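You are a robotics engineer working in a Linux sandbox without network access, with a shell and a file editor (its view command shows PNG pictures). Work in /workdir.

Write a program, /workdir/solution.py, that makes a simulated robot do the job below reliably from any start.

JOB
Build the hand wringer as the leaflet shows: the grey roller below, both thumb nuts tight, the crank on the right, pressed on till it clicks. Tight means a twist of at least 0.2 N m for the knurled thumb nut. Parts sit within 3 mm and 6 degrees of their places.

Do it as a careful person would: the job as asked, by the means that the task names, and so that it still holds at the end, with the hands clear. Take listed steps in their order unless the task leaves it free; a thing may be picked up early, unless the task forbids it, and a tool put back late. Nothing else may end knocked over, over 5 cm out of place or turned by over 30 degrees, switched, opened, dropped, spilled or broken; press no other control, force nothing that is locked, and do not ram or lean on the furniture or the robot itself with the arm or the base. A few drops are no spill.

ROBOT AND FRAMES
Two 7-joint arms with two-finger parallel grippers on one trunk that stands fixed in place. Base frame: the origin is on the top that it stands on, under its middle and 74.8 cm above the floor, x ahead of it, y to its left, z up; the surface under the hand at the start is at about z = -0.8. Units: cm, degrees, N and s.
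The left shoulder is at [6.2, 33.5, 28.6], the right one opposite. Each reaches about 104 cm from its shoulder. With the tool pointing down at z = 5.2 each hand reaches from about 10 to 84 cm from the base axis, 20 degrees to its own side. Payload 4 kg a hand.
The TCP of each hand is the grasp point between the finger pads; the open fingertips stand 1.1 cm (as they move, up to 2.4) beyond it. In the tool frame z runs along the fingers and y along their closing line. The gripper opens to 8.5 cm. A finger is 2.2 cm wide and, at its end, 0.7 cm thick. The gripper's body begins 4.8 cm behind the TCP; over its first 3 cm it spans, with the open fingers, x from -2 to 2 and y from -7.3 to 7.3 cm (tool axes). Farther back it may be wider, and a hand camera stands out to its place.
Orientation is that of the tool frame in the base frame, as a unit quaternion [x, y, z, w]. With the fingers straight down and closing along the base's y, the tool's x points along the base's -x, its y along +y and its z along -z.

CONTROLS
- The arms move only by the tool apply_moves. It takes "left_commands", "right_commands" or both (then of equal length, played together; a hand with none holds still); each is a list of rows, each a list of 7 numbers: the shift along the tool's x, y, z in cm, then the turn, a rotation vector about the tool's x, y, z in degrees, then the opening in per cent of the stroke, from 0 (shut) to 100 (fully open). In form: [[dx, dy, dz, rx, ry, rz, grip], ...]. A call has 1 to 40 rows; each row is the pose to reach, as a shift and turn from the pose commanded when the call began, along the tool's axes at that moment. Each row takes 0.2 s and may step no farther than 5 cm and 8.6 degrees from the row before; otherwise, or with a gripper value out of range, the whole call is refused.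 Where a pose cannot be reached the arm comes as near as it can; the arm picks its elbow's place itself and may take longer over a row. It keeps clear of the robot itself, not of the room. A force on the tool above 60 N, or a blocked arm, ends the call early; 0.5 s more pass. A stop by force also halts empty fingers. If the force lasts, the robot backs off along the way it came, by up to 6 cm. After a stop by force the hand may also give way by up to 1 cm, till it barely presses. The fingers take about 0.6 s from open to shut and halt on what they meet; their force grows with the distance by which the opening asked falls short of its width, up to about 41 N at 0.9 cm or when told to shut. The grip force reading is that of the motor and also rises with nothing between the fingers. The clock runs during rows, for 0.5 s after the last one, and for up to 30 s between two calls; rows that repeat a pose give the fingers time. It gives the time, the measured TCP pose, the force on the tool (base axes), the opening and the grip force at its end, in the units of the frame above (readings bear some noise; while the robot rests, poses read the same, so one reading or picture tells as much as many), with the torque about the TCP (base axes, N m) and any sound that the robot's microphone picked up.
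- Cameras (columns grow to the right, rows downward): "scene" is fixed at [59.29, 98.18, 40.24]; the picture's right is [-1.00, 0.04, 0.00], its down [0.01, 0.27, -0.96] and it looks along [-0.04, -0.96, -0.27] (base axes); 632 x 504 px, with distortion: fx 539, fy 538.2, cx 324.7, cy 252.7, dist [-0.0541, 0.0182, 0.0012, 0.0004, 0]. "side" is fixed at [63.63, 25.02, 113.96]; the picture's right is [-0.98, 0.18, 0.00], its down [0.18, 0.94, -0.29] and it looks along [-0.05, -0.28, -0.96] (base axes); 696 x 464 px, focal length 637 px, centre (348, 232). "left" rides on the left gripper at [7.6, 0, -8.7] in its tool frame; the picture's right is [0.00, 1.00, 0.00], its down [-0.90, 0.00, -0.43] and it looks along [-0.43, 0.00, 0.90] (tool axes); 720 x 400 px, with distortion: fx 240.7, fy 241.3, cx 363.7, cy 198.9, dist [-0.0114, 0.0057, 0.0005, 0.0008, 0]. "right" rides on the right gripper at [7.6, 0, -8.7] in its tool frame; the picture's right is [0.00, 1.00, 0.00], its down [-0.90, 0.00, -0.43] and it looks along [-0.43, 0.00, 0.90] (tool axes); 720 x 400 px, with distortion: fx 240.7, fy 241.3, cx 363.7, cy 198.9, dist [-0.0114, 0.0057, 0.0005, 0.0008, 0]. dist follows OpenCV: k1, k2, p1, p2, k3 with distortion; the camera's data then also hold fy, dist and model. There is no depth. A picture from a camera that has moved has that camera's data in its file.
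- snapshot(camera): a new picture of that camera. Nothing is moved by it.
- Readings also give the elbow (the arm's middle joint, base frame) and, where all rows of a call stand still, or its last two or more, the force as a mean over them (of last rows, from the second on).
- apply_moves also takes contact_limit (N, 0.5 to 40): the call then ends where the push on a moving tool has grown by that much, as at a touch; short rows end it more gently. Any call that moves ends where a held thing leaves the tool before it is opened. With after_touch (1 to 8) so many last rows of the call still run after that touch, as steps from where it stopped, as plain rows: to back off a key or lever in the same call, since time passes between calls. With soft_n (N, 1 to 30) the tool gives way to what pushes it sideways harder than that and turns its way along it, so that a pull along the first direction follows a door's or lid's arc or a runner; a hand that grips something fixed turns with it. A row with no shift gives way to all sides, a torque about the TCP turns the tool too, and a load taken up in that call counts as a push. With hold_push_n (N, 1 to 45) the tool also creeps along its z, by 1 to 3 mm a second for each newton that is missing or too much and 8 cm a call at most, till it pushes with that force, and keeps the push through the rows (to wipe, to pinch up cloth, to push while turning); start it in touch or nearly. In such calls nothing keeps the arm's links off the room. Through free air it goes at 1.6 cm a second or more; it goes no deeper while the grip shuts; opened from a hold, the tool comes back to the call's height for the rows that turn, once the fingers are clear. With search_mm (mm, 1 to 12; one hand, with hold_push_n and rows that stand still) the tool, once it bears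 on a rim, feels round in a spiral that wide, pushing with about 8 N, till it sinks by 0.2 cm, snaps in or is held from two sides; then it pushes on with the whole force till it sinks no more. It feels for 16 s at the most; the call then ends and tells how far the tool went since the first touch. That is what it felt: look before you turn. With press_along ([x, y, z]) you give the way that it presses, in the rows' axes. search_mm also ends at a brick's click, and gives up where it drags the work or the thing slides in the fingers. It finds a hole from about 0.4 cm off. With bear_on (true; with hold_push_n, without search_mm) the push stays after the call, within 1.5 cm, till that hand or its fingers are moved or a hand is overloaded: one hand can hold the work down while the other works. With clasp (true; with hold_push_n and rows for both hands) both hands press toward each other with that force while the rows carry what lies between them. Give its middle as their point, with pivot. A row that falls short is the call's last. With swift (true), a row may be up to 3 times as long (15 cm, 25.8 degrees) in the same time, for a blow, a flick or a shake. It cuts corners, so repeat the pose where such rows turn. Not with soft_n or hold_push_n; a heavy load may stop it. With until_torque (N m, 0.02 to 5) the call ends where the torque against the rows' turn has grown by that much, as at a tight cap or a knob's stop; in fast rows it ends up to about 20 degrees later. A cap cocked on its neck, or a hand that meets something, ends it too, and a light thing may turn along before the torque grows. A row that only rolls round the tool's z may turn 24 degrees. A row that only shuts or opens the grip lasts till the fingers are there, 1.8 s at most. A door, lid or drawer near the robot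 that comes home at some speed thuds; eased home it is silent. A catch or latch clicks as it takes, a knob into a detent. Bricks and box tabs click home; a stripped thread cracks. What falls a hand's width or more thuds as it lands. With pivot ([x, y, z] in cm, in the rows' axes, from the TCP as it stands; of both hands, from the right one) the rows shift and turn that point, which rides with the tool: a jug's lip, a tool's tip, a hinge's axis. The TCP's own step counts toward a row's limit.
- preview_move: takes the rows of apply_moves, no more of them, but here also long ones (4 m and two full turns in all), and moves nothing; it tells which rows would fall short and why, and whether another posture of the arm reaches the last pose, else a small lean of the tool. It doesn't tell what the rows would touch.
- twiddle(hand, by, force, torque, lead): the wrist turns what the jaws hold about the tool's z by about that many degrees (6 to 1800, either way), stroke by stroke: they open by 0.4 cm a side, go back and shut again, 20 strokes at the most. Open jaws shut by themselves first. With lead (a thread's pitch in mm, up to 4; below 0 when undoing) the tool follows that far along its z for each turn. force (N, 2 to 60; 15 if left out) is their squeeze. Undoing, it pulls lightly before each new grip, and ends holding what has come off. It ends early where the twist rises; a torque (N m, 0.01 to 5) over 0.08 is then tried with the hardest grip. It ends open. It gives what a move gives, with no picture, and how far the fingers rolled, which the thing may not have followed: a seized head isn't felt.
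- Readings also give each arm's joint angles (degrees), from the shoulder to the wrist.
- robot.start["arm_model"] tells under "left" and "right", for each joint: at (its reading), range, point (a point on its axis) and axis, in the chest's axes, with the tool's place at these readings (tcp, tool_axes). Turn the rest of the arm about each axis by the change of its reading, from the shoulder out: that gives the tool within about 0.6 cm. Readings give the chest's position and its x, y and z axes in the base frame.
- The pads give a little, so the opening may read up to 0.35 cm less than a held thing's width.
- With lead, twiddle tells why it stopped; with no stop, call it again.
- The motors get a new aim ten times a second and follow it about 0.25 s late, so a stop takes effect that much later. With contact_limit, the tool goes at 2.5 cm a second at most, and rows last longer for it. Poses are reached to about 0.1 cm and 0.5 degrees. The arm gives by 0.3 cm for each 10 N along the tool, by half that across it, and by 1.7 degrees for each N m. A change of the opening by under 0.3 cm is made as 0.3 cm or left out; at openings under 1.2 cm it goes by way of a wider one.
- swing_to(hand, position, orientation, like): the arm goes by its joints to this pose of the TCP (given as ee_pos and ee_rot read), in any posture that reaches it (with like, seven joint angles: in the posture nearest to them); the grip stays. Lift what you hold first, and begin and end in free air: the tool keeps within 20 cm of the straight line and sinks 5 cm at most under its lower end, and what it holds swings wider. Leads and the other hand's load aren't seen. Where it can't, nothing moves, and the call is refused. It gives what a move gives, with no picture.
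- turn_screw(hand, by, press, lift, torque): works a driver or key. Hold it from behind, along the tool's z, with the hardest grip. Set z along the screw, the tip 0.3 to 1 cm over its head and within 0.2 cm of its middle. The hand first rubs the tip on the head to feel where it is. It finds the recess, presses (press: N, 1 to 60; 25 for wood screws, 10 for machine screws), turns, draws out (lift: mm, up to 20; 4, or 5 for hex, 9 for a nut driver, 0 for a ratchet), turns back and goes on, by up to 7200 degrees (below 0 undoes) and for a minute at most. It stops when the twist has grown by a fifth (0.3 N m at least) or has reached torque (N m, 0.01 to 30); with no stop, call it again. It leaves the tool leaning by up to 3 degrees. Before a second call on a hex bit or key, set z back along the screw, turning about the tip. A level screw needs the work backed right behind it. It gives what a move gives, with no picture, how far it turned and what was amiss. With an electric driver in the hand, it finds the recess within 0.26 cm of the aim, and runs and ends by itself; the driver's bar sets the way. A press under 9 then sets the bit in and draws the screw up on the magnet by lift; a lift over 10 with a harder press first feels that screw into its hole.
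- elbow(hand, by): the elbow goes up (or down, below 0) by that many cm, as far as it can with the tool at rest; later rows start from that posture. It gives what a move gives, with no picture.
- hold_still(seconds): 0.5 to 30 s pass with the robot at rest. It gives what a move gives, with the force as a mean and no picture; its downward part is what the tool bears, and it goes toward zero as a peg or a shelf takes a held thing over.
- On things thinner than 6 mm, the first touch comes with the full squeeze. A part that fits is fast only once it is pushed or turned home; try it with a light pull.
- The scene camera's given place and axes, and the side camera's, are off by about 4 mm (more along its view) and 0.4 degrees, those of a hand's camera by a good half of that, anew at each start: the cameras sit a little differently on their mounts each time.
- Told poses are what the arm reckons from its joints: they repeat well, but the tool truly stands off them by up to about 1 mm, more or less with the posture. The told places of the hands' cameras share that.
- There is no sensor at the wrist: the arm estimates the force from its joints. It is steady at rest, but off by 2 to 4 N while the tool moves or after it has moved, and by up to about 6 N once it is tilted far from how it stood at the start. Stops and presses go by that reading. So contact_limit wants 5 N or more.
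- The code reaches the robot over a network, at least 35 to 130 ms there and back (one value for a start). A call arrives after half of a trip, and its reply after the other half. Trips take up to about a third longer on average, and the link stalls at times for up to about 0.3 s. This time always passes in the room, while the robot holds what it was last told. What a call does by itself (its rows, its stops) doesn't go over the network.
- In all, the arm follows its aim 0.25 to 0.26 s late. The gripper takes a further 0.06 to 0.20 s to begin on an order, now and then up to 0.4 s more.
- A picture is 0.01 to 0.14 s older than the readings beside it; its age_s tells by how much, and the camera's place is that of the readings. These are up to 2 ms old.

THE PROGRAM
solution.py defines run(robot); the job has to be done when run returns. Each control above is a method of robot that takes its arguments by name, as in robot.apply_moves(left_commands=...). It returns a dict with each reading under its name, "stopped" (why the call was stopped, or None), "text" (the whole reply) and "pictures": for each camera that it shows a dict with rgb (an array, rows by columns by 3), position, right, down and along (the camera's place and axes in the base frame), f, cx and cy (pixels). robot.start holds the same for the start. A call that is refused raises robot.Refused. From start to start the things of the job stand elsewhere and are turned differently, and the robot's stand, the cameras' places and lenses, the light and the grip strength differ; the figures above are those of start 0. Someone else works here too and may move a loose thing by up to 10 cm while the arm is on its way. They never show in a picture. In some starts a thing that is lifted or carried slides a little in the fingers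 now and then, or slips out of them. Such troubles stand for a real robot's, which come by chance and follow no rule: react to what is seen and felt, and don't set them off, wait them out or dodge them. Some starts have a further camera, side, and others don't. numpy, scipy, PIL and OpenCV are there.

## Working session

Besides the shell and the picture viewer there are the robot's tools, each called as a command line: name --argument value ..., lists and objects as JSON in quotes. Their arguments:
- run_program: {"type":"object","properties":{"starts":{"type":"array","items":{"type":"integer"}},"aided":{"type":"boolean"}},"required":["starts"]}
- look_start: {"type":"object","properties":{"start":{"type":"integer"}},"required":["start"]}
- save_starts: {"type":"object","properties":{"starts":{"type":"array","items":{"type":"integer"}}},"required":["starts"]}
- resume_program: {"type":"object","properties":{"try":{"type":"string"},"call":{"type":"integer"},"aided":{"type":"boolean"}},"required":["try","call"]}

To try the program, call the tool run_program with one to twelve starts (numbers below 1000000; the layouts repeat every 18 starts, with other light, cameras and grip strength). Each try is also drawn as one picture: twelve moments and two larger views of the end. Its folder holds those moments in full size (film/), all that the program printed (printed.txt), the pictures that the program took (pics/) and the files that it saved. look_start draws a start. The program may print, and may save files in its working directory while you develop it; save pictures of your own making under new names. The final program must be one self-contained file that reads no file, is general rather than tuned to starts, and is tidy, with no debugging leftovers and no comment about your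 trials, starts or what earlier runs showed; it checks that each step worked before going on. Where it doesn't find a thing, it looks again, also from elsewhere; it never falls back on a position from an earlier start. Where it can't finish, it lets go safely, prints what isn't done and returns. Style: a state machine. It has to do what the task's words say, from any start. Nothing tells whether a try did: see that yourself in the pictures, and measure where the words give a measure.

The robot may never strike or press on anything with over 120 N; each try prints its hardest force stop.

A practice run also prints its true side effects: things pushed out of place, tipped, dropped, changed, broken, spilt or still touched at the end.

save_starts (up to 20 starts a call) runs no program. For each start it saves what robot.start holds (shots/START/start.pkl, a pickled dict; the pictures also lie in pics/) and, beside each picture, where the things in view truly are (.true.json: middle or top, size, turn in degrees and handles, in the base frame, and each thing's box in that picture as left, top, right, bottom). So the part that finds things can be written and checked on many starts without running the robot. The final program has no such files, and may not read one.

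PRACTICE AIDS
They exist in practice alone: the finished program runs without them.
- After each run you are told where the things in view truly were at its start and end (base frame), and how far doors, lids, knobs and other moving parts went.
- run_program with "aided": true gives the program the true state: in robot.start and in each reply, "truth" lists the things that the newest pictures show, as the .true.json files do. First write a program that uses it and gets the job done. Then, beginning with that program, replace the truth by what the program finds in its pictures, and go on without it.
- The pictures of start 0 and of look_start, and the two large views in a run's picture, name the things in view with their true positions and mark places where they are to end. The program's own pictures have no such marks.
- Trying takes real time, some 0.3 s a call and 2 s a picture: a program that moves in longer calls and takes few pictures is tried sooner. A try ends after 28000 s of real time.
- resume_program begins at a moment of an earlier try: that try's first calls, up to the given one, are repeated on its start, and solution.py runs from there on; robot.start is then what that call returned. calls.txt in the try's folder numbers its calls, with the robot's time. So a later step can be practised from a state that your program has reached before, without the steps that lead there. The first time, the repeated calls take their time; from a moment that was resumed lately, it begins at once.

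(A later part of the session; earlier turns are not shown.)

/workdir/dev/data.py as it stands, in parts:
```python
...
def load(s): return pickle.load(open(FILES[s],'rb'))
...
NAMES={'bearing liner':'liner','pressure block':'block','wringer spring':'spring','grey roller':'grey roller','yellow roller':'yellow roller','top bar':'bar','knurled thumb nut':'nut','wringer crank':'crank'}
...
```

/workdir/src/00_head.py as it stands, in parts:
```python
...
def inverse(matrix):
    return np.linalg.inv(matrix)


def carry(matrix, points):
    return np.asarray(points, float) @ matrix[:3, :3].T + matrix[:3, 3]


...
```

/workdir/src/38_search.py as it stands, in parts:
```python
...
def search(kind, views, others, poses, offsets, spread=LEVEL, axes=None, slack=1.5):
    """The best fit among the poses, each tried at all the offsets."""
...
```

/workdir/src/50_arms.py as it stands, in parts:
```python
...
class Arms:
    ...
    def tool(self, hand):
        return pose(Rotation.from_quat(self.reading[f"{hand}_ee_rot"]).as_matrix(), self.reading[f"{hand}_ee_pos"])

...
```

```bash
cd /workdir && cat src/38_search.py src/40_scene.py; cat dev/ov.py dev/st.py dev/build.sh dev/core.py dev/devsol.py
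```

```text
# ---------------------------------------------------------------- searching the pictures

LEVEL, LEANING = (1, 1, 0.03, 0.3, 0.3, 20), (0.5, 0.5, 0.3, 15, 15, 20)
FRAME_FOUND, LIKELY, FOUND, SURE = 0.42, 0.48, 0.54, 0.65


def lying(axis, *angles):
    return [turn(axis, angle) for angle in angles]


# The ways in which each kind of thing comes to rest: first the usual ones, then the rare ones.
RESTS = {
    "liner": (lying("x", 0, 180), lying("x", 90) + lying("y", 90)),
    "block": (lying("x", 0), lying("x", 25, 58, 120) + lying("y", 25, 60, 76, 107)),
    "spring": (lying("x", 0, 90), lying("x", 45)),
    "nut": (lying("x", 0, 180), lying("x", 46, 90)),
    "bar": (lying("x", 0) + lying("y", 3.5), lying("x", 90, 142, 180)),
    "crank": ([turn("y", -2.3) @ rest for rest in lying("x", 86, -86)], lying("y", -90, 55)),
    "grey roller": (lying("x", 0), []),
    "yellow roller": (lying("x", 0), []),
}
ROUND = ("spring", "nut")


def resting(kind, rest, yaws):
    """Poses of a thing that rests in one way on the plane z = 0, with its middle over the origin."""
    shape = SHAPES[kind]
    x, y, _ = carry(rest, shape.inner.mean(axis=0) if kind in ("crank", "yellow roller") else shape.middle)
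    if abs(rest[2, 2]) > 0.9999 and kind in (*ROUND, "liner", "block", "bar", "grey roller", "frame"):
        yaws = yaws[:1] if kind in ROUND else yaws[yaws < yaws[0] + 180]
    return [turn("z", yaw) @ shift(-x, -y, -carry(rest, shape.corners)[:, 2].min()) @ rest for yaw in yaws]


def search(kind, views, others, poses, offsets, spread=LEVEL, axes=None, slack=1.5):
    """The best fit among the poses, each tried at all the offsets."""
    guesses = []
    for place in poses:
        drawn = outlines(Thing(kind, place), views, others, most=200)
        if drawn:
            scores = sum(o.share * o.scan(offsets, slack) for o in drawn) / (sum(o.share for o in drawn) + 0.2)
            guesses.append((scores.max(), shift(*offsets[scores.argmax()]) @ place))
    reaches = (3 * slack, 3 * slack, 2 * slack, 3, 2, 2, 1.5)
    return best(Thing(kind, poses[0]), *(fit(kind, guess, views, others, spread, axes, reaches)
                                         for _, guess in sorted(guesses, key=lambda guess: -guess[0])[:3]))


def likely_spots(kind, views, known, board, near=(0, 0), radius=np.inf):
    """Places, in the board's axes, where all pictures show the colour of that kind; the likeliest first."""
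    shape, cell = SHAPES[kind], 0.5
    heights = {"liner": (0.6, 1.0, 3, 6), "block": (0.1, 1.2, 2.4), "spring": (0.1, 1.1), "bar": (0.2, 1.0),
               "crank": (0.3, 1.2), "frame": (1.0,)}.get(kind, (1.6,))
    xs, ys = np.arange(-55, 55, cell), np.arange(-20, 26, cell)
    grid = lattice(xs, ys, heights)
    points = carry(board.pose, grid)
    pixels = [view.project(points) for view in views]
    paints = np.array([v.look_up(v.paint(shape.paints[0]), p) * v.shows(p) for v, p in zip(views, pixels)])
    some = np.flatnonzero((paints.max(axis=0) > 0.4) & (np.linalg.norm(grid[:, :2] - near, axis=1) < radius))
    weights = np.array([v.shows(p[some]) * v.focal[0] / 8 / np.linalg.norm(points[some] - v.pose[:3, 3], axis=1)
                        for v, p in zip(views, pixels)])
    for (index, view), thing in itertools.product(enumerate(views), [*known, Thing("floor", board.pose)]):
        weights[index] *= ~thing.hides(view, points[some], 99 if thing.shape.paints[0] == shape.paints[0] else 1.5)
    votes = np.zeros(len(points))
    votes[some] = (weights * paints[:, some]).sum(axis=0) / (weights.sum(axis=0) + 0.3)
    heat = ramp(votes, 0.3, 0.9).reshape(len(xs), len(ys), -1)
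    heat = (np.minimum.accumulate(heat, axis=2) if kind == "liner" else heat).mean(axis=2)
    cells, spots = grid[::len(heights), :2].reshape(len(xs), len(ys), 2), []
    for _ in range(8):
        blurred = ndimage.gaussian_filter(heat, 0.25 * shape.radius / cell, mode="constant")
        if blurred.max() < 0.06:
            break
        centre = cells.reshape(-1, 2)[blurred.argmax()]
        for _ in range(3):
            mass = heat * (np.linalg.norm(cells - centre, axis=2) < (1.8 if kind == "block" else shape.radius))
            centre = np.average(cells.reshape(-1, 2), axis=0, weights=mass.ravel() + 1e-12)
        heat = heat - mass
        spots.append(centre)
    return spots


def identify(kinds, spot, views, known, board):
    """Which of the kinds lies at a spot on or beside the board, and how."""
    centre = carry(board.pose, [[*spot, 1.5]])
    views = sorted((view for view in views if in_sight(view, centre, known)[0]),
                   key=lambda view: np.linalg.norm(centre - view.pose[:3, 3]))
    beyond, found = (np.abs(spot) - BOARD_HALF).max(), Thing("board", board.pose)
    for stage, kind in itertools.product((0, 1), kinds):
        if stage and found.score > SURE + 0.05:
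            break
        radius = SHAPES[kind].radius
        steps = np.linspace(-1, 1, 15) * (0.5 + min(0.4 * radius, 3))
        sunk = [0] if beyond < -2 else [1] if beyond > radius + 1 else [0, 0.5, 1]
        offsets = lattice(steps, steps, -BOARD_THICKNESS * np.array(sunk)) @ board.pose[:3, :3].T
        for rest in RESTS[kind][stage]:
            poses = resting(kind, rest, np.arange(0, 360, 15 if radius < 4 else 10 if radius < 8 else 5))
            thing = search(kind, views[:4], known, board.pose @ shift(*spot) @ poses, offsets)
            if thing.score > max(FOUND, found.score) - 0.14 and len(views) > 1:
                leaning = fit(kind, fit(kind, thing.pose, views[:6], known, LEANING).pose, views[:4], known, LEANING)
                leaning.score -= 0.035
                thing = best(thing, leaning)
            thing.score -= 0.03 * (rest[2, 2] < -0.3)
            found = best(found, thing)
    return found

# ---------------------------------------------------------------- what is known of the room

class Scene:
    """The frame, what stands round it, the loose parts and those already fitted."""

    SEARCH_ORDER = (("yellow roller",), ("grey roller",), ("bar",), ("crank",), ("liner",), ("block", "nut"), ("spring",))

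    def __init__(self, shoulders):
        self.fixed = [Thing("mast", np.eye(4))] + [Thing("column", shift(x, y)) for x, y, _ in shoulders]
        self.board = self.frame = self.leaflet = None
        self.loose, self.phantoms = [], []
        self.fitted = {}

    def things(self, without=None):
        fitted = [Thing(seat.kind, self.frame.pose @ place) for seat, place in self.fitted.items()]
        return [t for t in (self.frame, self.leaflet, *self.fixed, *fitted, *self.loose) if t not in (None, without)]

    def ground(self):
        """The board and the table, as boxes."""
        return [(self.board.pose @ shift(z=-5), (*BOARD_HALF, 5)),
                (self.board.pose @ shift(z=-5 - BOARD_THICKNESS), (150, 150, 5))]

    def unexplored(self):
        """Boxes over the space that the cameras have not shown to be free."""
        boxes = [(self.board.pose @ shift(x), (40, 150, 21)) for x in (-97, 97)]
        boxes.append((self.board.pose @ shift(y=85), (150, 40, 21)))
        if self.leaflet is None:
            boxes.append((self.board.pose @ shift(0, 27, 11) @ turn("x", -30), (36, 5, 16)))
        return boxes

    def find_frame(self, views):
        """Looks for the frame anywhere in front of the robot; returns whether it was found."""
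        area = self.board or Thing("board", shift(52, 0, 0.4) @ turn("z", 90))
        known = [t for t in (self.leaflet, *self.fixed, *self.loose) if t is not None]
        steps, heights = np.linspace(-4.5, 4.5, 15), (0,) if self.board else (-0.8, 0, 0.8)
        frame = Thing("frame", area.pose)
        for spot in likely_spots("frame", views, known, area)[:2]:
            poses = area.pose @ shift(*spot) @ resting("frame", np.eye(4), np.arange(-90, 90, 5))
            frame = best(frame, search("frame", views, known, poses, lattice(steps, steps, heights), slack=2.5,
                                       spread=LEVEL if self.board else (2, 2, 0.3, 0.02, 0.02, 20)))
        if frame.score > FRAME_FOUND:
            self.frame = frame
        return frame.score > FRAME_FOUND and self._find_front(views)

    def _find_front(self, views):
        """Turns the frame's pose so that its FRONT label faces -y; returns whether the pictures show the label."""
        label, greens = lattice(np.linspace(-3, 3, 9), (-4.9, -4.5, -4.1), (0.95,)), []
        for place in (self.frame.pose, self.frame.pose @ turn("z", 180)):
            points = carry(place, label)
            seen = np.concatenate([view.look_up(view.paint("green"), view.project(points))
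                                   [in_sight(view, points, [self.frame])] for view in views])
            greens.append((seen.sum() + 5) / (len(seen) + 10))
        if abs(greens[0] - greens[1]) < 0.3:
            return False
        self.frame.pose = self.frame.pose @ turn("z", 180 * np.argmin(greens))
        self.board = self.board or Thing("board", self.frame.pose @ inverse(FRAME_ON_BOARD))
        return True

    def board_colour(self, views):
        points = carry(self.board.pose, lattice(np.arange(-35, 36), np.arange(-14, 15), (0,)))
        colours = np.vstack([sample(view.raw, view.project(points[in_sight(view, points, [self.frame])]))
                             for view in views]) + 1.0
        red, _, blue = np.log(colours / colours[:, 1:2]).T
        return np.median(colours[np.argsort(np.hypot(red, blue + 0.06))[:len(colours) * 3 // 4]], axis=0)

    def find_fixtures(self, views):
        """The two wooden holders on the board, and the leaflet behind it."""
        for x in (-19, 19):
            steps = np.linspace(-2, 2, 15)
            holder = search("holder", views, self.things(), [self.board.pose @ shift(x, 0.5)], lattice(steps, steps, (0,)))
            if holder.score > 0.4:
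                self.fixed.append(holder)
        self.find_leaflet(views)

    def find_leaflet(self, views):
        self.leaflet = None
        poses = [self.board.pose @ shift(x, y, -BOARD_THICKNESS) @ turn("z", yaw)
                 for x, y, yaw in lattice(np.arange(-18, 19, 6), (26, 32, 38), np.arange(-18, 19, 6))]
        middle = Thing("leaflet", poses[len(poses) // 2])
        facing = sorted(views, key=lambda view: -Outline(middle, view).share)[:4]
        steps = np.linspace(-3, 3, 9)
        leaflet = search("leaflet", facing, [self.frame], poses, lattice(steps, steps, (0,)), slack=4)
        if leaflet.score > 0.3:
            # Its printed grid resembles its own edges, so the colour decides where along its plane it stands.
            xs, rises = np.arange(-42, 42.1, 1.0), np.array([0.1, 0.3, 0.5, 0.7])
            sheet = carry(leaflet.pose, [(x, 15 * rise - 9.5, 26.4 * rise) for x in xs for rise in rises])
            votes = sum(view.look_up(view.paint("white") - view.paint("wood"), view.project(sheet))
                        * in_sight(view, sheet, [self.frame, *self.fixed]) for view in views)
            votes = np.clip(votes.reshape(len(xs), -1).sum(axis=1), -4, 1)
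            place = leaflet.pose @ shift(xs[np.convolve(votes, np.ones(43), "same").argmax()])
            self.leaflet = fit("leaflet", place, views, [self.frame], LEVEL, reaches=(12, 12, 8, 6, 4, 3))

    def missing(self):
        """How many parts of each kind are neither fitted nor known to lie somewhere."""
        return Counter(seat.kind for seat in SEATS if seat not in self.fitted) - Counter(t.kind for t in self.loose)

    def find_parts(self, views, centre=None, radius=np.inf):
        """Looks for the missing parts, everywhere or round a point."""
        centre = np.zeros(2) if centre is None else carry(inverse(self.board.pose), centre)[:2]
        for kinds in self.SEARCH_ORDER:
            wanted, found, sure = Counter({kind: self.missing()[kind] for kind in kinds}), [], []
            for spot in likely_spots(kinds[0], views, self.things(), self.board, centre, radius) if +wanted else ():
                thing = identify(list(+wanted), spot, views, self.things() + sure, self.board)
                if thing.score > SURE:
                    sure.append(thing)
                    wanted[thing.kind] -= 1
                elif thing.score > LIKELY and not any(thing.overlaps(phantom) for phantom in self.phantoms):
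                    found.append(thing)
            for thing in sorted(sure + found, key=lambda thing: -thing.score):
                if self.missing()[thing.kind] and not any(thing.overlaps(known) for known in self.things()):
                    self.loose.append(thing)

    def follow_frame(self, views, others=()):
        """Fits the frame anew where it stood; returns whether the pictures still show it there."""
        level = inverse(self.board.pose) @ self.frame.pose
        level = self.board.pose @ shift(*level[:2, 3]) @ turn("z", np.degrees(np.arctan2(level[1, 0], level[0, 0])))
        others, steps = [*self.things(self.frame), *others], np.linspace(-1.5, 1.5, 15)
        if max(Outline(self.frame, view, others).share for view in views) < 0.15:
            return True
        frame = fit("frame", level, views, others, (0.3, 0.3, 0.08, 0.1, 0.1, 2))
        if frame.score < SURE:
            frame = best(frame, search("frame", views, others, level @ lying("z", -6, -4, -2, 0, 2, 4, 6),
                                       lattice(steps, steps, (0,))))
        if frame.score > FRAME_FOUND:
            self.frame = frame
        return frame.score > FRAME_FOUND

    def find_at_seat(self, seat, views):
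        """The best fit of a part in its seat or somewhere on the way to it."""
        aside = np.linspace(-0.3, 0.3, 5)
        offsets = lattice(aside, aside, np.arange(-0.2, hover_distance(seat) - 1, 0.15))
        offsets = np.roll(offsets, seat.kind == "crank", axis=1) @ self.frame.pose[:3, :3].T
        places, others = self.frame.pose @ seated_poses(seat), self.things()
        seated = search(seat.kind, views, others, places, np.zeros((1, 3)), (0.05,) * 3 + (1.5,) * 3)
        elsewhere = search(seat.kind, views, others, places, offsets, (0.2,) * 3 + (4,) * 3)
        return elsewhere if elsewhere.score > seated.score + 0.06 else seated

    def is_seated(self, seat, thing):
        out, aside, askew = self.misfit(seat, thing.pose)
        return thing.score > LIKELY and abs(out) < 0.25 and aside < 0.25 and askew < 5

    def misfit(self, seat, place):
        """How far a pose is out of a seat along the way in, how far it is beside that way, and how far askew."""
        local = inverse(self.frame.pose) @ place
        offset = local[:3, 3] - seat.position
        axes = [SPIN_AXIS.get(seat.kind, 0)] if seat.kind in (*SPIN_AXIS, "crank") else [0, 2]
        askew = np.degrees(np.arccos(min(1.0, *np.abs(local[axes, axes]))))
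        return offset @ way_out(seat), np.linalg.norm(np.cross(offset, way_out(seat))), askew
"""ov.py RUN_start n n n ... [-s scale] [-c radius] : overlay of logged fits"""
from data import *
import sys
def loadov(run,n):
    v,g,ts,things,truth=pickle.load(open(glob.glob(f'/workdir/runs/{run}')[0]+f'/ov/{n:03d}.pkl','rb'))
    v.raw=cv2.imdecode(v.raw,1);v.clear=cv2.imdecode(v.clear,0);v.balance(g);return v,ts,[Thing(*t) for t in things],truth
if __name__=='__main__':
    import argparse
    p=argparse.ArgumentParser();p.add_argument('run');p.add_argument('n',type=int,nargs='+');p.add_argument('-s',type=float,default=2);p.add_argument('-c',type=int,default=110);p.add_argument('-k',type=int,default=3);p.add_argument('-r',action='store_true');a=p.parse_args()
    ims=[]
    for n in a.n:
        v,ts,things,_=loadov(a.run,n);b={}
        for k,P,sc,nm in ts:
            if k not in b or sc>b[k][0]+.03: b[k]=(sc,Thing(k,P))
        T=[x[1] for x in b.values()];im=draw(v,[] if a.r else T,a.s,(T[0].middle,a.c) if a.c else None,T+[t for t in things if t.kind not in b or t.kind!='frame']).copy()
        cv2.putText(im,str(n),(3,16),0,.55,(0,255,255),2);ims.append(im)
    grid_img(ims,min(a.k,len(ims)))
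from data import *
def builder(path):
    d=pickle.load(open(glob.glob('/workdir/runs/'+path)[0],'rb'));B=Builder(FakeRobot(d['start']))
    B.arms.reading=d['reading'];B.arms.asked,B.arms.corrections,B.arms.gains=d['arms'];B.scene.__dict__.update(d['scene']);B.__dict__.update(d['b']);N={s.name:s for s in SEATS};B.seat=N[B.seat.name];B.scene.fitted={N[s.name]:p for s,p in B.scene.fitted.items()}
    if B.transfer: B.transfer=B.transfer._replace(grasp=min(grasps(B.transfer.thing.kind),key=lambda g:np.abs(g.tool-B.transfer.grasp.tool).sum()))
    return B
#!/bin/sh
cd /workdir && cat src/*.py > solution.py && python3 -c "import ast;ast.parse(open('solution.py').read())" && wc -l solution.py
import glob
import os; os.environ.setdefault("OPENBLAS_NUM_THREADS","1")
for _f in sorted(glob.glob('/workdir/src/*.py')): exec(compile(open(_f).read(),_f,'exec'))
np.set_printoptions(precision=2,suppress=True,linewidth=170)
import sys; sys.path.insert(0,'/workdir/dev')
from wrap import run
```

```bash
cd /workdir && cat > dev/sum.py <<'EOF'
"""sum.py RUNNO... : one short digest per run"""
import sys,glob,re,itertools
for d in [d for n in sys.argv[1:] for d in sorted(glob.glob(f'/workdir/runs/{int(n):03d}_*'),key=lambda d:int(d.split('start')[1]))]:
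    L=open(d+'/log.txt').read().split('\n');out=[];t=0;last='';cpu=0
    for l in L:
        m=re.match(r'  \[(\d+)\] (\w+) t=(\d+) cpu=(\d+)',l)
        if m:
            t=m[3];cpu=m[4]
            if m[2] in('inspect','survey','replan','recover','look_elsewhere','give_up','feel') or m[2]==last=='insert': out.append(f'{m[2][:4] if m[2]!="insert" else "JAM"}@{m[1]}')
            last=m[2]
        elif l.startswith('=='): out.append('|'+''.join(w[0] if i<len(l[3:].split(':')[0].split())-1 else w[:3].capitalize() for i,w in enumerate(l[3:].split(':')[0].split()))+('' if 'fitting True' in l else '(park)'))
        elif 'heard' in l: out.append('<'+re.search(r'heard: ([^|]*)',l)[1].strip()+'@'+re.search(r'#(\d+)',l)[1]+'>')
        elif 'swing_to' in l and l[0]==' ': out.append('sw')
        elif l and l[0]!=' ': out.append('['+l.split(': ',1)[-1][:70]+']')
    out=[k+(f'x{n}' if (n:=len(list(g)))>1 else '') for k,g in itertools.groupby(out)]
    print(d.split('/')[-1],f'L{int(d.split("start")[1])%18} t={t} cpu={cpu}',' '.join(out)[:900])
EOF
python3 dev/sum.py 31; grep -n "==" runs/031_start0/log.txt | head -20; cat dev/data.py
```

```text
031_start0 L0 t=439 cpu=81 insp@18 |lLin |rLin |gRol |yRol |lpBlo |rpBlo(park) [the fingers did not close on it as expected] reco@91 insp@93 |rpBlo(park) [the fingers did not close on it as expected] reco@105 insp@107 |rpBlo(park) repl@122 |rpBlo JAM@140 |lSpr |rSpr JAM@169 JAM@172 JAM@175 [it jams 1.3 cm short of its seat] reco@176 repl@177 repl@179 JAM@186 JAM@189 JAM@192 [it jams 2.5 cm short of its seat] reco@193 repl@194 [there is no clear way for the right arm] reco@194 repl@195 [there is no clear way for the right arm] reco@195 repl@196 [there is no clear way for the right arm] reco@196 repl@197 [there is no clear way for the right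 arm] reco@197 repl@198 [there is no clear way for the right arm] reco@198 repl@199 [there is no clear way for the right arm] reco@199 repl@200 [there is no clear way for the right arm] reco@200 repl@201 [there is no clear way for the right arm] reco@201 repl@202 [there is no clea
031_start1 L1 t=992 cpu=89 insp@18 |lLin |rLin(park) [the fingers did not close on it as expected] reco@40 insp@42 |rLin(park) [the fingers did not close on it as expected] reco@49 insp@51 |rLin(park) repl@62 |rLin(park) |rLin |gRol |yRol [the frame is not where it stood] reco@116 repl@117 |lpBlo |rpBlo |lSpr repl@160 JAM@167 JAM@170 JAM@173 [it jams 0.2 cm short of its seat] reco@174 repl@175 JAM@182 |rSpr |tBar <thud@207> [the left arm fell short by 12.8 cm: stopped in row 6 (left hand): the ] reco@207 insp@209 |tBar repl@225 |ltNut |rtNut |Cra(park) |Cra [there is no clear way for the right arm] reco@310 repl@311 <snap@322> insp@337 |Cra <pop@359> [it did not click] reco@360 repl@361 repl@363 JAM@372 JAM@375 <snap@380> [The wringer is built.]
031_start2 L2 t=624 cpu=36 |lLin |rLin |gRol |yRol |lpBlo |rpBlo |lSpr |rSpr |tBar |ltNut |rtNut |Cra <snap@214> [The wringer is built.]
031_start4 L4 t=777 cpu=65 |lLin JAM@30 insp@34 |rLin(park) repl@45 |rLin(park) |rLin insp@76 |gRol |yRol |lpBlo |rpBlo |lSpr JAM@146 JAM@149 insp@153 |lSpr |rSpr repl@173 JAM@180 JAM@183 JAM@186 |tBar |ltNut JAM@216 JAM@219 JAM@222 [it jams 0.9 cm short of its seat] reco@223 repl@224 |ltNut |rtNut |Cra <snap@302> [The wringer is built.]
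22:== left liner: right cost 1.0 fitting True lean 0>0 w2.3
43:== right liner: right cost 2.1 fitting True lean 15>15 w2.3
64:== grey roller: right cost 1.8 fitting True lean 15>15 w4.0
87:== yellow roller: right cost 2.4 fitting True lean 15>15 w4.0
109:== left pressure block: right cost 2.6 fitting True lean 0>0 w2.3
130:== right pressure block: left cost 10.1 fitting False lean 4>0 w3.4
143:== right pressure block: right cost 10.1 fitting False lean 4>0 w3.4
156:== right pressure block: right cost 11.2 fitting False lean 15>15 w0.95
173:== right pressure block: right cost 1.2 fitting True lean 0>0 w2.3
199:== left spring: right cost 1.0 fitting True lean 0>0 w1.9
220:== right spring: right cost 1.5 fitting True lean 0>0 w1.9
import glob,pickle
from core import *
FILES={int(f.split('start')[1].split('/')[0]):f for f in sorted(glob.glob('/workdir/runs/0[01]*/survey.pkl'))}
def load(s): return pickle.load(open(FILES[s],'rb'))
def tframe(start):
    t=[t for t in start['truth'] if t['name']=='wringer frame'][0]
    return shift(*t['centre'][:2],t['foot_top_z'][0])@turn('z',t['yaw'])
def grid_img(ims,cols,scale=1.0,path='/workdir/v/a.png'):
    ims=[cv2.resize(i,None,fx=scale,fy=scale,interpolation=cv2.INTER_AREA if scale<1 else cv2.INTER_CUBIC) if scale!=1 else i for i in ims]
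    h=max(i.shape[0] for i in ims);w=max(i.shape[1] for i in ims);rows=-(-len(ims)//cols)
    out=np.zeros((rows*h,cols*w,3),np.uint8)
    for k,i in enumerate(ims):
        if i.ndim==2: i=np.dstack([i]*3)
        out[k//cols*h:k//cols*h+i.shape[0],k%cols*w:k%cols*w+i.shape[1]]=np.clip(i,0,255)
    cv2.imwrite(path,out[...,::-1])
NAMES={'bearing liner':'liner','pressure block':'block','wringer spring':'spring','grey roller':'grey roller','yellow roller':'yellow roller','top bar':'bar','knurled thumb nut':'nut','wringer crank':'crank'}
def tparts(start):
    """(kind, pose or None, truth entry)"""
    F=tframe(start);out=[]
    for t in start['truth']:
        k=NAMES.get(t['name'])
        if not k: continue
        P=None;m=shift(*-SHAPES[k].middle)
        if 'roller' in k: P=shift(*t['centre'])@pose(F[:3,:3])@m
        elif t['tilt']<2: P=shift(*t['centre'])@turn('z',t['yaw'])@m
        out.append((k,P,t))
    return out
def rtool(rd,h): return pose(Rotation.from_quat(rd[h+'_ee_rot']).as_matrix(),rd[h+'_ee_pos'])
class FakeRobot:
    Refused=Exception
    def __init__(s,start): s.start=start
def views_of(k):
    s,log=load(k);A=Arms(FakeRobot(s));sv=[A.view(c,p) for c,p in s['pictures'].items()];vs=[]
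    for cam,pic,rd,_ in log:
        A.reading=rd;vs.append(A.view(cam,pic))
    return s,A,sv,vs
def bal(vs,F):
    grid=carry(F,[(x,y,0) for x in np.arange(-35,35,1.) for y in np.arange(-18,11,1.)])
    for v in vs:
        p=v.project(grid);c=sample(v.image,p[v.shows(p)]);l=np.log(c+2);ok=(np.abs(l[:,0]-l[:,1])<.12)&(np.abs(l[:,2]-l[:,1]+.08)<.15);v.balance(128/np.median(c[ok],axis=0))
def draw(v,things,sc=1,crop=None,others=()):
    im=cv2.resize(v.raw,None,fx=sc,fy=sc,interpolation=cv2.INTER_CUBIC)
    for t in things:
        for o in outlines(t,[v if t.kind!='pad strip' else v.unmasked()],others):
            for p in o.pixels:
                q=np.int32((p+.5)*sc);im[q[1],q[0]]=(255,0,255) if t.kind!='crank' else (0,255,255)
    if crop is not None:
        c,r=crop;c=np.int32(v.project(np.array(c))*sc);r=int(r*sc);im=np.pad(im,((r,r),(r,r),(0,0)));c=np.int32(np.clip(c,0,v.size*sc));im=im[c[1]:c[1]+2*r,c[0]:c[0]+2*r]
    return im
def cal_views(k):
    s,A,sv,vs=views_of(k);F=tframe(s);bal(vs,F);c,ps=pickle.load(open('/workdir/dev/truecal.pkl','rb'))[k];A.corrections.update(c)
    for v,p in zip(vs,ps): v.pose=p
    return s,A,sv,vs,F
```

```bash
cd /workdir && sed -n 128,300p runs/031_start0/log.txt | cut -c1-230
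```

```text
    search block 0.68 err[-0.12  0.17 -0.07] tilt1/1 yaw0.2
  [87] choose t=208 cpu=38 
== right pressure block: left cost 10.1 fitting False lean 4>0 w3.4
  [87] approach t=208 cpu=39 
    search block 0.76 err[-0.04  0.02  0.18] tilt5/5 yaw-0.1
  [90] grip t=220 cpu=39 
      #91 apply_moves left {'contact_limit': 8.0} F[1.1, -1.6, 1.8] M[0.14, -0.02, -0.14] o5.44 p[57.55, -14.36, 5.84] stopped in row 5 (left hand): the force on the tool changed by as much as was asked; the commanded pose now lie
right pressure block: the fingers did not close on it as expected
  [91] recover t=223 cpu=39 
  [93] inspect t=225 cpu=39 
    fit frame 0.69 d[ 0.22 -0.07  0.  ][ 0.1 -0.1 -0.1] err[-0.02 -0.04  0.03] tilt0/0 yaw0.4
    search block 0.13 err[-13.27  13.43   0.04] tilt1/2 yaw0.3
    search block 0.23 err[-13.26  13.01   0.42] tilt1/2 yaw0.0
    identify block 0.68 err[-0.19  0.01  0.21] tilt4/5 yaw-0.7 at[ 57.2 -14.6   2.8] lean4
  [102] choose t=243 cpu=42 
== right pressure block: right cost 10.1 fitting False lean 4>0 w3.4
  [102] approach t=243 cpu=44 
    search block 0.75 err[-0.21 -0.02  0.2 ] tilt5/5 yaw-0.6
  [104] grip t=248 cpu=44 
      #105 apply_moves right {'contact_limit': 8.0} F[1.5, -0.7, 1.2] M[-0.12, 0.3, 0.13] o5.4 p[57.33, -14.36, 5.67] stopped in row 5 (right hand): the force on the tool changed by as much as was asked; the commanded pose now lie
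right pressure block: the fingers did not close on it as expected
  [105] recover t=252 cpu=44 
  [107] inspect t=254 cpu=44 
    fit frame 0.65 d[-0.15 -0.05  0.09][-0.1 -0.1 -0. ] err[-0.16 -0.08  0.11] tilt0/0 yaw0.4
    search block 0.28 err[-13.34  13.38   0.11] tilt0/2 yaw0.6
    search block 0.33 err[-13.32  13.37  -0.2 ] tilt3/2 yaw0.9
    identify block 0.75 err[-0.16  0.03  0.15] tilt4/5 yaw0.0 at[ 57.2 -14.6   2.8] lean4
  [115] choose t=267 cpu=45 
== right pressure block: right cost 11.2 fitting False lean 15>15 w0.95
  [115] approach t=267 cpu=46 
    search block 0.75 err[-0.15  0.04  0.15] tilt4/5 yaw0.2
  [117] grip t=271 cpu=46 
      #118 apply_moves right {'contact_limit': 8.0} F[3.1, -0.9, 0.8] M[-0.03, 0.18, 0.17] o2.95 p[57.55, -14.82, 6.53] 
  [119] lift t=276 cpu=46 
  [120] carry_over t=277 cpu=46 
    fit block 0.68 d[0.04 0.01 0.02][-0.2 -1.1 -0. ] err[-0.29  0.13  0.12] tilt1/2 yaw-0.8
    search block 0.74 err[-0.26  0.12  0.22] tilt4/2 yaw-0.8
  [122] replan t=281 cpu=46 
  [122] carry_over t=281 cpu=48 
    fit block 0.75 d[-0.05  0.01 -0.01][-0.1 -0.5  0.1] err[-0.23  0.14  0.23] tilt1/3 yaw-0.7
    search block 0.75 err[-0.23  0.14  0.26] tilt1/3 yaw-0.7
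  [124] set_down t=283 cpu=48 
      #125 apply_moves right {'contact_limit': 5} F[0.8, -0.5, 0.7] M[-0.28, 0.16, -0.06] o0.97 p[54.76, -28.82, 6.42] stopped in row 7 (right hand): the force on the tool changed by as much as was asked; the commanded pose now li
    search block 0.75 err[-0.19  0.12 -0.04] tilt0/0 yaw0.1
  [128] choose t=289 cpu=48 
== right pressure block: right cost 1.2 fitting True lean 0>0 w2.3
  [128] approach t=289 cpu=48 
    search block 0.73 err[-0.04  0.04 -0.02] tilt0/0 yaw0.3
  [130] grip t=294 cpu=48 
      #131 apply_moves right {'contact_limit': 8.0} F[2.6, -0.4, 0.4] M[0.0, 0.36, 0.32] o4.36 p[55.86, -28.9, 4.49] 
  [132] lift t=298 cpu=48 
  [133] carry_over t=299 cpu=48 
    fit block 0.68 d[-0.09  0.01 -0.04][-0.  -0.4  0.2] err[-0.2  -0.17  0.06] tilt1/0 yaw0.4
    search block 0.69 err[-0.17 -0.14  0.14] tilt1/0 yaw0.4
    fit frame 0.78 d[ 0.04 -0.03  0.13][ 0.  -0.1 -0. ] err[-0.11 -0.11  0.15] tilt0/0 yaw0.4
  [135] align t=303 cpu=49 [9.09 0.16 0.64]
      #136 apply_moves right {'contact_limit': 8.0} F[1.0, -0.9, -0.8] M[-0.1, 0.12, 0.22] o2.27 p[37.84, 0.66, 18.0] 
    fit block 0.67 d[-0.    0.04  0.01][ 0.1 -0.8  0.1] err[-0.21 -0.18  0.02] tilt1/0 yaw0.1
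    search block 0.67 err[-0.25 -0.22 -0.09] tilt1/0 yaw0.2
    fit frame 0.79 d[-0.01 -0.03  0.13][ 0.  -0.   0.1] err[-0.11 -0.14  0.15] tilt0/0 yaw0.4
  [137] insert t=306 cpu=49 [4.84 0.07 0.93]
      #138 apply_moves right {'contact_limit': 8.0} F[0.2, -1.8, -1.8] M[-0.03, 0.11, 0.23] o2.27 p[37.74, 0.61, 16.21] stopped in row 11 (right hand): the force on the tool changed by as much as was asked; the commanded pose now 
    fit block 0.66 d[ 0.02 -0.01 -0.01][-0.  -0.1 -0. ] err[-0.16 -0.17  0.02] tilt0/1 yaw0.1
    search block 0.67 err[-0.18 -0.19 -0.03] tilt0/1 yaw0.1
    fit frame 0.79 d[-0.01  0.02  0.08][ 0.  -0.1  0. ] err[-0.11 -0.12  0.1 ] tilt0/0 yaw0.5
  [140] insert t=310 cpu=49 [4.9  0.12 0.33]
      #141 apply_moves right {'contact_limit': 12.0} F[2.3, 0.0, 1.7] M[-0.2, 0.34, 0.22] o2.27 p[37.64, 0.66, 13.04] stopped in row 23 (right hand): the force on the tool changed by as much as was asked; the commanded pose now li
  [141] release t=316 cpu=49 [-0.06  0.12  0.19]
    search block 0.70 err[-0.06 -0.22  0.1 ] tilt0/1 yaw-1.1
    search block 0.71 err[-0.15 -0.32 -0.17] tilt1/1 yaw-0.9
  [144] choose t=318 cpu=49 
== left spring: right cost 1.0 fitting True lean 0>0 w1.9
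  [144] approach t=318 cpu=51 
    search spring 0.79 err[ 0.06 -0.13 -0.08] tilt1/0 yaw-27.5
  [146] grip t=324 cpu=51 
      #147 apply_moves right {'contact_limit': 8.0} F[0.1, -0.6, 1.7] M[0.1, -0.02, 0.31] o3.92 p[22.58, 0.88, 3.02] 
  [148] lift t=329 cpu=51 
  [149] carry_over t=330 cpu=51 
    fit spring 0.50 d[-0.06  0.02 -0.02][-0.   0.1 -0. ] err[-0.1   0.08  0.  ] tilt0/0 yaw-27.8
    search spring 0.51 err[-0.08  0.1  -0.04] tilt0/0 yaw-27.8
    fit frame 0.72 d[-0.18  0.14  0.09][-0.   0.1 -0.1] err[-0.28  0.03  0.11] tilt0/0 yaw0.3
  [151] align t=338 cpu=52 [6.19 0.28 0.47]
      #152 apply_moves right {'contact_limit': 8.0} F[0.8, -0.1, 0.4] M[0.01, 0.05, 0.04] o1.87 p[50.86, -12.92, 17.17] 
    fit spring 0.49 d[-0.01  0.01  0.  ][-0. -0.  0.] err[-0.13  0.13 -0.02] tilt0/1 yaw-27.8
    search spring 0.51 err[-0.29 -0.02  0.3 ] tilt4/1 yaw-27.8
    fit frame 0.77 d[0.04 0.04 0.09][-0.1  0.2  0.1] err[-0.25  0.07  0.12] tilt0/0 yaw0.4
  [153] insert t=341 cpu=52 [2.36 0.07 0.24]
      #154 apply_moves right {'contact_limit': 8.0} F[-0.3, 0.0, 1.2] M[-0.36, -0.11, 0.09] o1.87 p[50.96, -12.81, 14.74] stopped in row 18 (right hand): the force on the tool changed by as much as was asked; the commanded pose no
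  [154] release t=345 cpu=52 [-0.07  0.08  0.26]
    search spring 0.52 err[-0.21  0.02  0.02] tilt1/1 yaw-27.6
    search spring 0.50 err[-0.36  0.    0.28] tilt3/1 yaw-27.6
  [157] choose t=348 cpu=52 
== right spring: right cost 1.5 fitting True lean 0>0 w1.9
  [157] approach t=348 cpu=53 
    search spring 0.79 err[-0.08 -0.23 -0.09] tilt1/0 yaw-26.5
  [159] grip t=355 cpu=53 
      #160 apply_moves right {'contact_limit': 8.0} F[1.7, 0.0, 1.4] M[-0.16, 0.27, 0.2] o3.89 p[14.35, 9.71, 3.1] 
  [161] lift t=360 cpu=53 
  [162] carry_over t=361 cpu=53 
    fit spring 0.49 d[-0.07  0.02 -0.03][ 0.   0.4 -0. ] err[-0.13 -0.12 -0.06] tilt1/0 yaw-25.6
    search spring 0.57 err[-0.31 -0.3  -0.27] tilt3/0 yaw-25.6
    fit frame 0.80 d[ 0.2  -0.16  0.11][ 0.1 -0.1 -0. ] err[-0.08 -0.11  0.14] tilt0/0 yaw0.3
  [164] align t=364 cpu=53 [5.99 0.47 2.62]
      #165 apply_moves right {'contact_limit': 8.0} F[1.6, -0.7, 1.2] M[0.07, 0.16, 0.38] o1.87 p[37.85, 0.8, 17.49] 
    fit spring 0.65 d[ 0.01 -0.    0.01][-0. -0. -0.] err[-0.3  -0.26 -0.3 ] tilt0/2 yaw-25.9
    search spring 0.67 err[-0.52 -0.46 -0.86] tilt2/2 yaw-25.9
    fit frame 0.80 d[-0.04 -0.01  0.08][ 0.  -0.1  0.1] err[-0.11 -0.11  0.1 ] tilt0/0 yaw0.5
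  [166] insert t=366 cpu=53 [2.41 0.09 0.57]
      #167 apply_moves right {'contact_limit': 8.0} F[1.7, -0.9, 0.2] M[0.21, 0.19, 0.31] o1.87 p[37.77, 0.69, 16.5] stopped in row 9 (right hand): the force on the tool changed by as much as was asked; the commanded pose now lies
    fit spring 0.65 d[-0.02  0.01  0.  ][-0.  -1.2 -0. ] err[-0.36 -0.29 -0.24] tilt1/1 yaw-24.4
    search spring 0.70 err[-0.49 -0.43 -0.55] tilt3/1 yaw-24.4
    fit frame 0.77 d[ 0.01 -0.02  0.09][ 0.  -0.1 -0.1] err[-0.09 -0.13  0.11] tilt0/0 yaw0.4
  [169] insert t=369 cpu=54 [2.14 0.29 2.63]
      #170 apply_moves right {'contact_limit': 12.0} F[0.7, -0.7, -0.8] M[0.04, 0.12, 0.2] o1.87 p[37.95, 0.88, 17.04] stopped in row 8 (right hand): the force on the tool changed by as much as was asked; the commanded pose now li
    fit spring 0.65 d[-0.02  0.   -0.01][ 0.   1.3 -0. ] err[-0.43 -0.44 -0.67] tilt1/6 yaw-23.4
    search spring 0.70 err[-0.5  -0.5  -0.85] tilt5/6 yaw-23.4
    fit frame 0.82 d[-0.02  0.01  0.1 ][ 0. -0.  0.] err[-0.1  -0.12  0.12] tilt0/0 yaw0.4
  [172] insert t=373 cpu=54 [2.33 0.02 5.  ]
      #173 apply_moves right {'contact_limit': 16.0} F[0.5, -0.2, -0.4] M[-0.06, 0.08, 0.16] o1.87 p[38.19, 1.09, 17.0] stopped in row 9 (right hand): the force on the tool changed by as much as was asked; the commanded pose now l
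    fit spring 0.64 d[-0.04 -0.   -0.03][-0.   0.2 -0. ] err[-0.57 -0.53 -0.82] tilt0/4 yaw-22.9
    search spring 0.68 err[-0.57 -0.53 -0.82] tilt2/4 yaw-22.9
    fit frame 0.79 d[-0.    0.02  0.12][ 0. -0. -0.] err[-0.1  -0.09  0.14] tilt0/0 yaw0.4
  [175] insert t=376 cpu=54 [2.54 0.01 2.29]
      #176 apply_moves right {'contact_limit': 20.0} F[0.4, -0.8, -1.5] M[-0.3, 0.33, 0.14] o1.87 p[38.28, 1.08, 16.89] stopped in row 10 (right hand): the force on the tool changed by as much as was asked; the commanded pose now 
right spring: it jams 1.3 cm short of its seat
  [176] recover t=379 cpu=54 [1.34 0.06 0.3 ]
  [177] replan t=380 cpu=54 [6.19 0.02 0.3 ]
  [177] carry_over t=380 cpu=55 
    fit spring 0.42 d[-0.03 -0.01 -0.01][-0.  -0.4  0. ] err[ 0.32  0.38 -0.96] tilt0/11 yaw-19.4
    search spring 0.51 err[ 0.33  0.42 -0.73] tilt19/11 yaw-19.5
    fit frame 0.78 d[-0.01  0.03  0.14][-0.1 -0.1 -0.1] err[-0.1  -0.06  0.16] tilt0/0 yaw0.3
  [179] replan t=387 cpu=55 [ 6.39  0.4  19.44]
  [179] carry_over t=387 cpu=56 
    fit spring 0.62 d[ 0.05 -0.    0.02][ 0.  -0.1 -0. ] err[ 0.54  0.55 -0.43] tilt0/8 yaw-19.9
    search spring 0.63 err[ 0.39  0.42 -0.13] tilt21/8 yaw-20.0
    fit frame 0.69 d[-0.07 -0.01  0.12][-0.1 -0.1  0.1] err[-0.16 -0.08  0.15] tilt0/0 yaw0.4
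  [181] align t=389 cpu=57 [6.15 0.07 0.3 ]
      #182 apply_moves right {'contact_limit': 8.0} F[1.2, 0.2, 0.8] M[-0.07, 0.11, 0.24] o1.87 p[36.64, -0.38, 17.31] 
    fit spring 0.53 d[0.02 0.   0.02][-0.  -0.4  0. ] err[ 0.52  0.61 -0.48] tilt1/9 yaw-19.8
    search spring 0.61 err[ 0.96  1.02 -0.3 ] tilt27/9 yaw-19.9
    fit frame 0.69 d[0.03 0.06 0.17][-0.1  0.  -0.2] err[-0.12 -0.03  0.19] tilt0/0 yaw0.2
  [183] insert t=391 cpu=57 [ 2.63  0.08 26.88]
      #184 apply_moves right {'contact_limit': 8.0} F[0.9, 0.1, -0.2] M[-0.26, -0.13, 0.2] o1.87 p[36.23, -0.85, 16.8] stopped in row 4 (right hand): the force on the tool changed by as much as was asked; the commanded pose now li
    fit spring 0.54 d[ 0.1  -0.    0.05][-0.   1.4  0. ] err[ 0.99  1.07 -0.03] tilt13/23 yaw-18.2
    search spring 0.69 err[0.01 0.13 0.26] tilt13/23 yaw-18.2
    fit frame 0.68 d[-0.06  0.02  0.08][-0.1  0.1  0.4] err[-0.18 -0.03  0.1 ] tilt0/0 yaw0.6
  [186] insert t=396 cpu=57 [ 2.89  1.09 12.96]
      #187 apply_moves right {'contact_limit': 12.0} F[-2.3, -5.7, 6.2] M[-0.21, 0.07, 0.14] o1.87 p[36.72, -0.33, 16.02] right hand out of reach, approached as far as the arm can: row 4 (row 4: joint 4 at its end (1 is at the sho
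    fit spring 0.53 d[-0.05  0.   -0.03][ 0.   0.3 -0. ] err[-0.03  0.05  0.4 ] tilt2/34 yaw-16.4
    search spring 0.56 err[1.09 1.15 0.12] tilt2/34 yaw-16.4
    fit frame 0.69 d[-0.01  0.06  0.05][-0.   0.  -0.1] err[-0.21  0.01  0.08] tilt0/0 yaw0.5
  [189] insert t=399 cpu=57 [2.42 0.07 1.86]
      #190 apply_moves right {'contact_limit': 16.0} F[-3.7, -7.4, 5.9] M[-0.23, 0.15, 0.19] o1.87 p[36.75, -0.24, 16.02] right hand out of reach, approached as far as the arm can: row 2 (row 2: joint 4 at its end (1 is at the sho
    fit spring 0.48 d[-0.    0.    0.01][-0.  -0.1  0. ] err[0.   0.04 0.32] tilt1/35 yaw-16.3
    search spring 0.55 err[0.23 0.27 0.3 ] tilt0/35 yaw-16.3
    fit frame 0.67 d[0.05 0.02 0.02][-0.   0.  -0.1] err[-0.16  0.03  0.05] tilt0/0 yaw0.4
  [192] insert t=401 cpu=57 [2.45 0.33 0.41]
      #193 apply_moves right {'contact_limit': 20.0} F[-1.4, -5.6, 4.4] M[-0.29, 0.15, 0.29] o1.87 p[36.75, -0.18, 16.05] right hand out of reach, approached as far as the arm can: row 1 (row 1: joint 4 at its end (1 is at the sho
right spring: it jams 2.5 cm short of its seat
  [193] recover t=402 cpu=57 [2.47 0.35 0.54]
  [194] replan t=403 cpu=57 [6.01 0.61 0.49]
  [194] carry_over t=403 cpu=60 
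right spring: there is no clear way for the right arm
  [194] recover t=403 cpu=60 [6.01 0.61 0.49]
  [195] replan t=407 cpu=60 [6.1  0.56 0.46]
  [195] carry_over t=407 cpu=62 
right spring: there is no clear way for the right arm
  [195] recover t=407 cpu=62 [6.1  0.56 0.46]
  [196] replan t=410 cpu=62 [6.09 0.56 0.46]
  [196] carry_over t=410 cpu=65 
right spring: there is no clear way for the right arm
  [196] recover t=410 cpu=65 [6.09 0.56 0.46]
  [197] replan t=414 cpu=65 [6.09 0.56 0.46]
```

```bash
cd /workdir/dev && ls ../runs/031_start0/ov | tr '\n' ' ' ; python3 ov.py 031_start0 146 151 153 157 164 166 -k 3 -s 4 -c 50 -r
```

```text
024.pkl 029.pkl 031.pkl 035.pkl 037.pkl 042.pkl 044.pkl 048.pkl 050.pkl 055.pkl 057.pkl 061.pkl 063.pkl 068.pkl 070.pkl 074.pkl 076.pkl 081.pkl 083.pkl 087.pkl 090.pkl 104.pkl 117.pkl 122.pkl 124.pkl 128.pkl 130.pkl 135.pkl 137.pkl 140.pkl 144.pkl 146.pkl 151.pkl 153.pkl 157.pkl 159.pkl 164.pkl 166.pkl 169.pkl 172.pkl 175.pkl 179.pkl 181.pkl 183.pkl 186.pkl 189.pkl 192.pkl 
```

View /workdir/v/a.png

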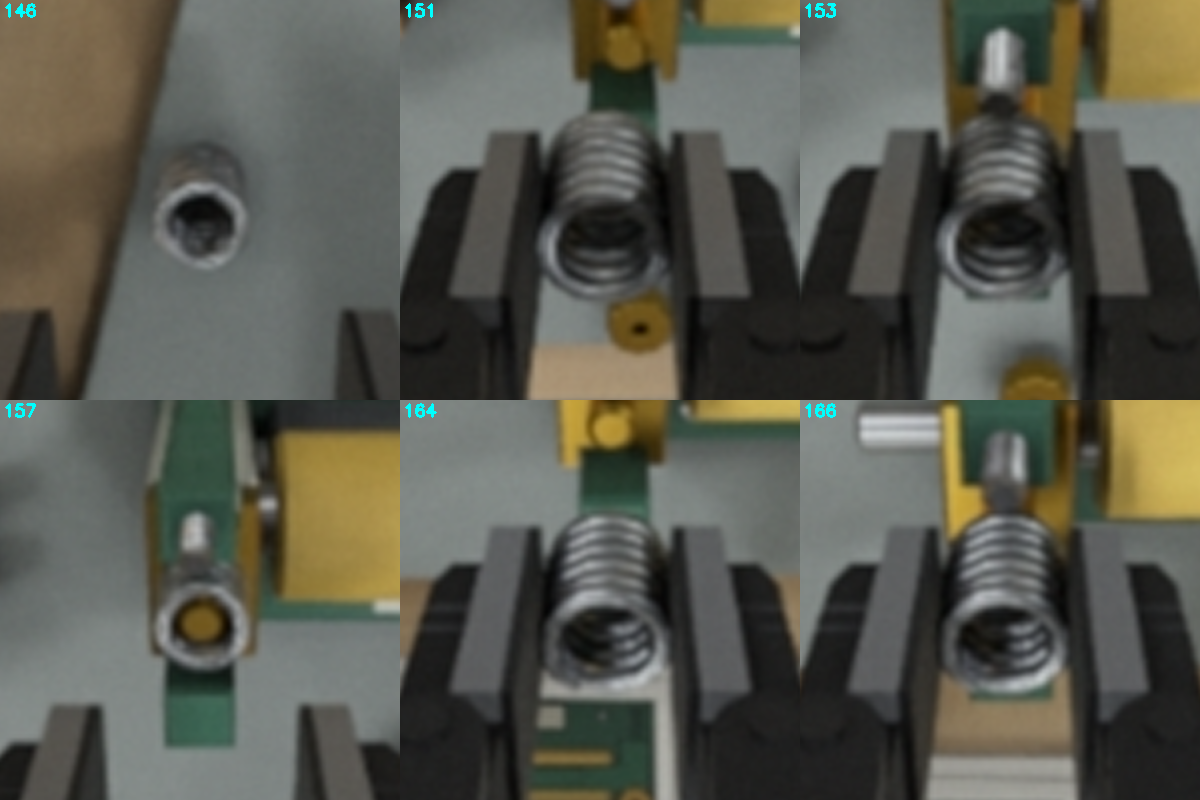

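```bash
cd /workdir/dev && cat > h1.py <<'EOF'
from ov import *
inv={v:k for k,v in NAMES.items()}
for d in sorted(sum((glob.glob(f'/workdir/runs/{a}*') for a in sys.argv[1:]),[])):
    run=d.split('/')[-1];print(run);last=None;row=''
    for f in sorted(glob.glob(d+'/ov/*.pkl')):
        v,g,ts,things,truth=pickle.load(open(f,'rb'));n=f[-7:-4]
        if ts[0][3]!='fit' or ts[0][0]=='frame' or not truth: continue
        k=ts[0][0];c=[t for t in truth if t['name']==inv[k]]
        if not c: continue
        t=min(c,key=lambda t:np.linalg.norm(t['centre']-v.tool[:3,3]));p=carry(inverse(v.tool),t['centre'])
        if last is None or k!=last[0] or int(n)-last[2]>6: print(row);row=f' {n} {k} {p}'
        elif np.linalg.norm(p-last[1])>.08: row+=f' @{n} d{p-last[1]} tilt{t["tilt"]}'
        last=(k,p,int(n))
    print(row)
EOF
python3 h1.py 031
```

```text
031_start0

 029 liner [-0.09 -0.12  4.31]
 042 liner [-0.56  0.05  4.34]
 055 grey roller [-0.07  0.08  1.51] @057 d[ 0.07  0.05 -0.02] tilt90
 068 yellow roller [0.94 0.09 1.68] @070 d[ 0.   -0.06  0.07] tilt90
 081 block [ 0.03 -0.09  1.9 ] @083 d[-0.01  0.01 -0.11] tilt0
 122 block [-0.25  0.14  3.97] @124 d[-0.11  0.03 -0.  ] tilt3
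 135 block [0.13 0.04 1.93]
 151 spring [-0.05 -0.11  1.89]
 164 spring [0.11 0.03 1.9 ] @172 d[ 0.   -0.05 -0.09] tilt6 @179 d[-0.36 -0.08 -0.17] tilt11 @181 d[0.11 0.04 0.09] tilt8 @189 d[0.03 0.03 0.08] tilt34 @192 d[-0.05  0.03 -0.07] tilt35
031_start1

 030 liner [-0.08 -0.02  4.45]
 062 liner [-0.7   0.01  1.54] @064 d[ 0.02 -0.01  0.1 ] tilt89
 075 liner [ 2.45 -0.04  0.84]
 086 liner [-0.02  0.08  4.35]
 099 grey roller [ 0.02 -0.04  1.37] @101 d[ 0.05  0.03 -0.08] tilt89
 112 yellow roller [ 0.95 -0.    1.6 ]
 132 block [ 0.08 -0.08  2.03] @134 d[ 0.04  0.09 -0.07] tilt1
 146 block [0.02 0.02 1.84]
 160 spring [0.01 0.05 1.66] @162 d[-0.   -0.09  0.04] tilt4 @167 d[0.09 0.03 0.01] tilt5 @177 d[-0.1   0.13 -0.08] tilt4 @179 d[ 0.1  -0.04  0.07] tilt4
 194 spring [-0.08 -0.04  1.91] @196 d[ 0.04  0.04 -0.07] tilt4
 225 bar [-0.39 -0.03  2.77]
 241 nut [ 0.1  -0.    2.12] @244 d[-0.1   0.   -0.07] tilt2
 269 nut [0.11 0.08 2.06] @272 d[-0.05 -0.07 -0.02] tilt1
 298 crank [-0.36  2.56  2.06]
 310 crank [ 0.81 -2.64  1.8 ] @317 d[0.06 0.06 0.03] tilt88
 363 crank [-2.75 -0.05  3.85] @365 d[-0.07  0.03 -0.09] tilt89
031_start2

 025 liner [ 0.08 -0.03  4.46] @027 d[ 0.03 -0.06 -0.05] tilt0
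 038 liner [-0.11  0.07  4.35] @040 d[-0.07 -0.02 -0.1 ] tilt1
 051 grey roller [0.1  0.03 1.57] @053 d[-0.02  0.06 -0.12] tilt90
 064 yellow roller [-0.79  0.05  1.1 ] @066 d[-0.08 -0.    0.04] tilt90
 077 block [-0.08 -0.03  1.97] @079 d[ 0.01 -0.04 -0.07] tilt1
 091 block [-0.   -0.1   1.86]
 105 spring [-0.05  0.07  1.96]
 119 spring [ 0.08 -0.14  1.81]
 132 bar [2.18 0.05 3.  ] @134 d[ 0.05 -0.05  0.09] tilt0
 146 nut [-0.1   0.08  2.04]
 175 nut [0.11 0.02 2.07]
 203 crank [ 0.8  -2.64  1.86]
031_start4

 025 liner [-0.06 -0.03  4.38] @027 d[0.04 0.08 0.05] tilt1 @030 d[ 0.01 -0.09 -0.03] tilt1
 045 liner [0.02 0.33 2.22] @047 d[-0.09 -0.1   0.03] tilt91
 059 liner [-0.05 -0.    2.05]
 070 liner [-0.1   0.09  4.44] @072 d[-0.05  0.05 -0.08] tilt1
 087 grey roller [-0.1  -0.09  1.51] @089 d[ 0.01  0.09 -0.09] tilt90
 101 yellow roller [0.85 0.02 1.77]
 114 block [-0.03  0.03  2.14]
 128 block [-0.02  0.    1.92]
 141 spring [0.02 0.01 1.87] @146 d[ 0.05 -0.08 -0.02] tilt26 @149 d[-0.    0.13  0.16] tilt23
 173 spring [-0.07 -0.03  1.92] @183 d[ 0.08  0.02 -0.06] tilt6
 197 bar [-0.12  0.01  2.16]
 210 nut [-0.05  0.07  2.1 ] @213 d[-0.03 -0.1   0.02] tilt0 @216 d[ 0.11 -0.02  0.08] tilt0 @222 d[ 0.01  0.07 -0.1 ] tilt0 @226 d[0.09 0.03 0.09] tilt0
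 237 nut [-0.1   0.01  2.12] @240 d[-0.    0.02 -0.13] tilt1
 266 nut [-0.04 -0.07  2.08] @269 d[-0.04  0.06 -0.07] tilt0
 293 crank [ 0.76 -2.4   1.28] @297 d[-0.02 -0.08 -0.01] tilt90
```

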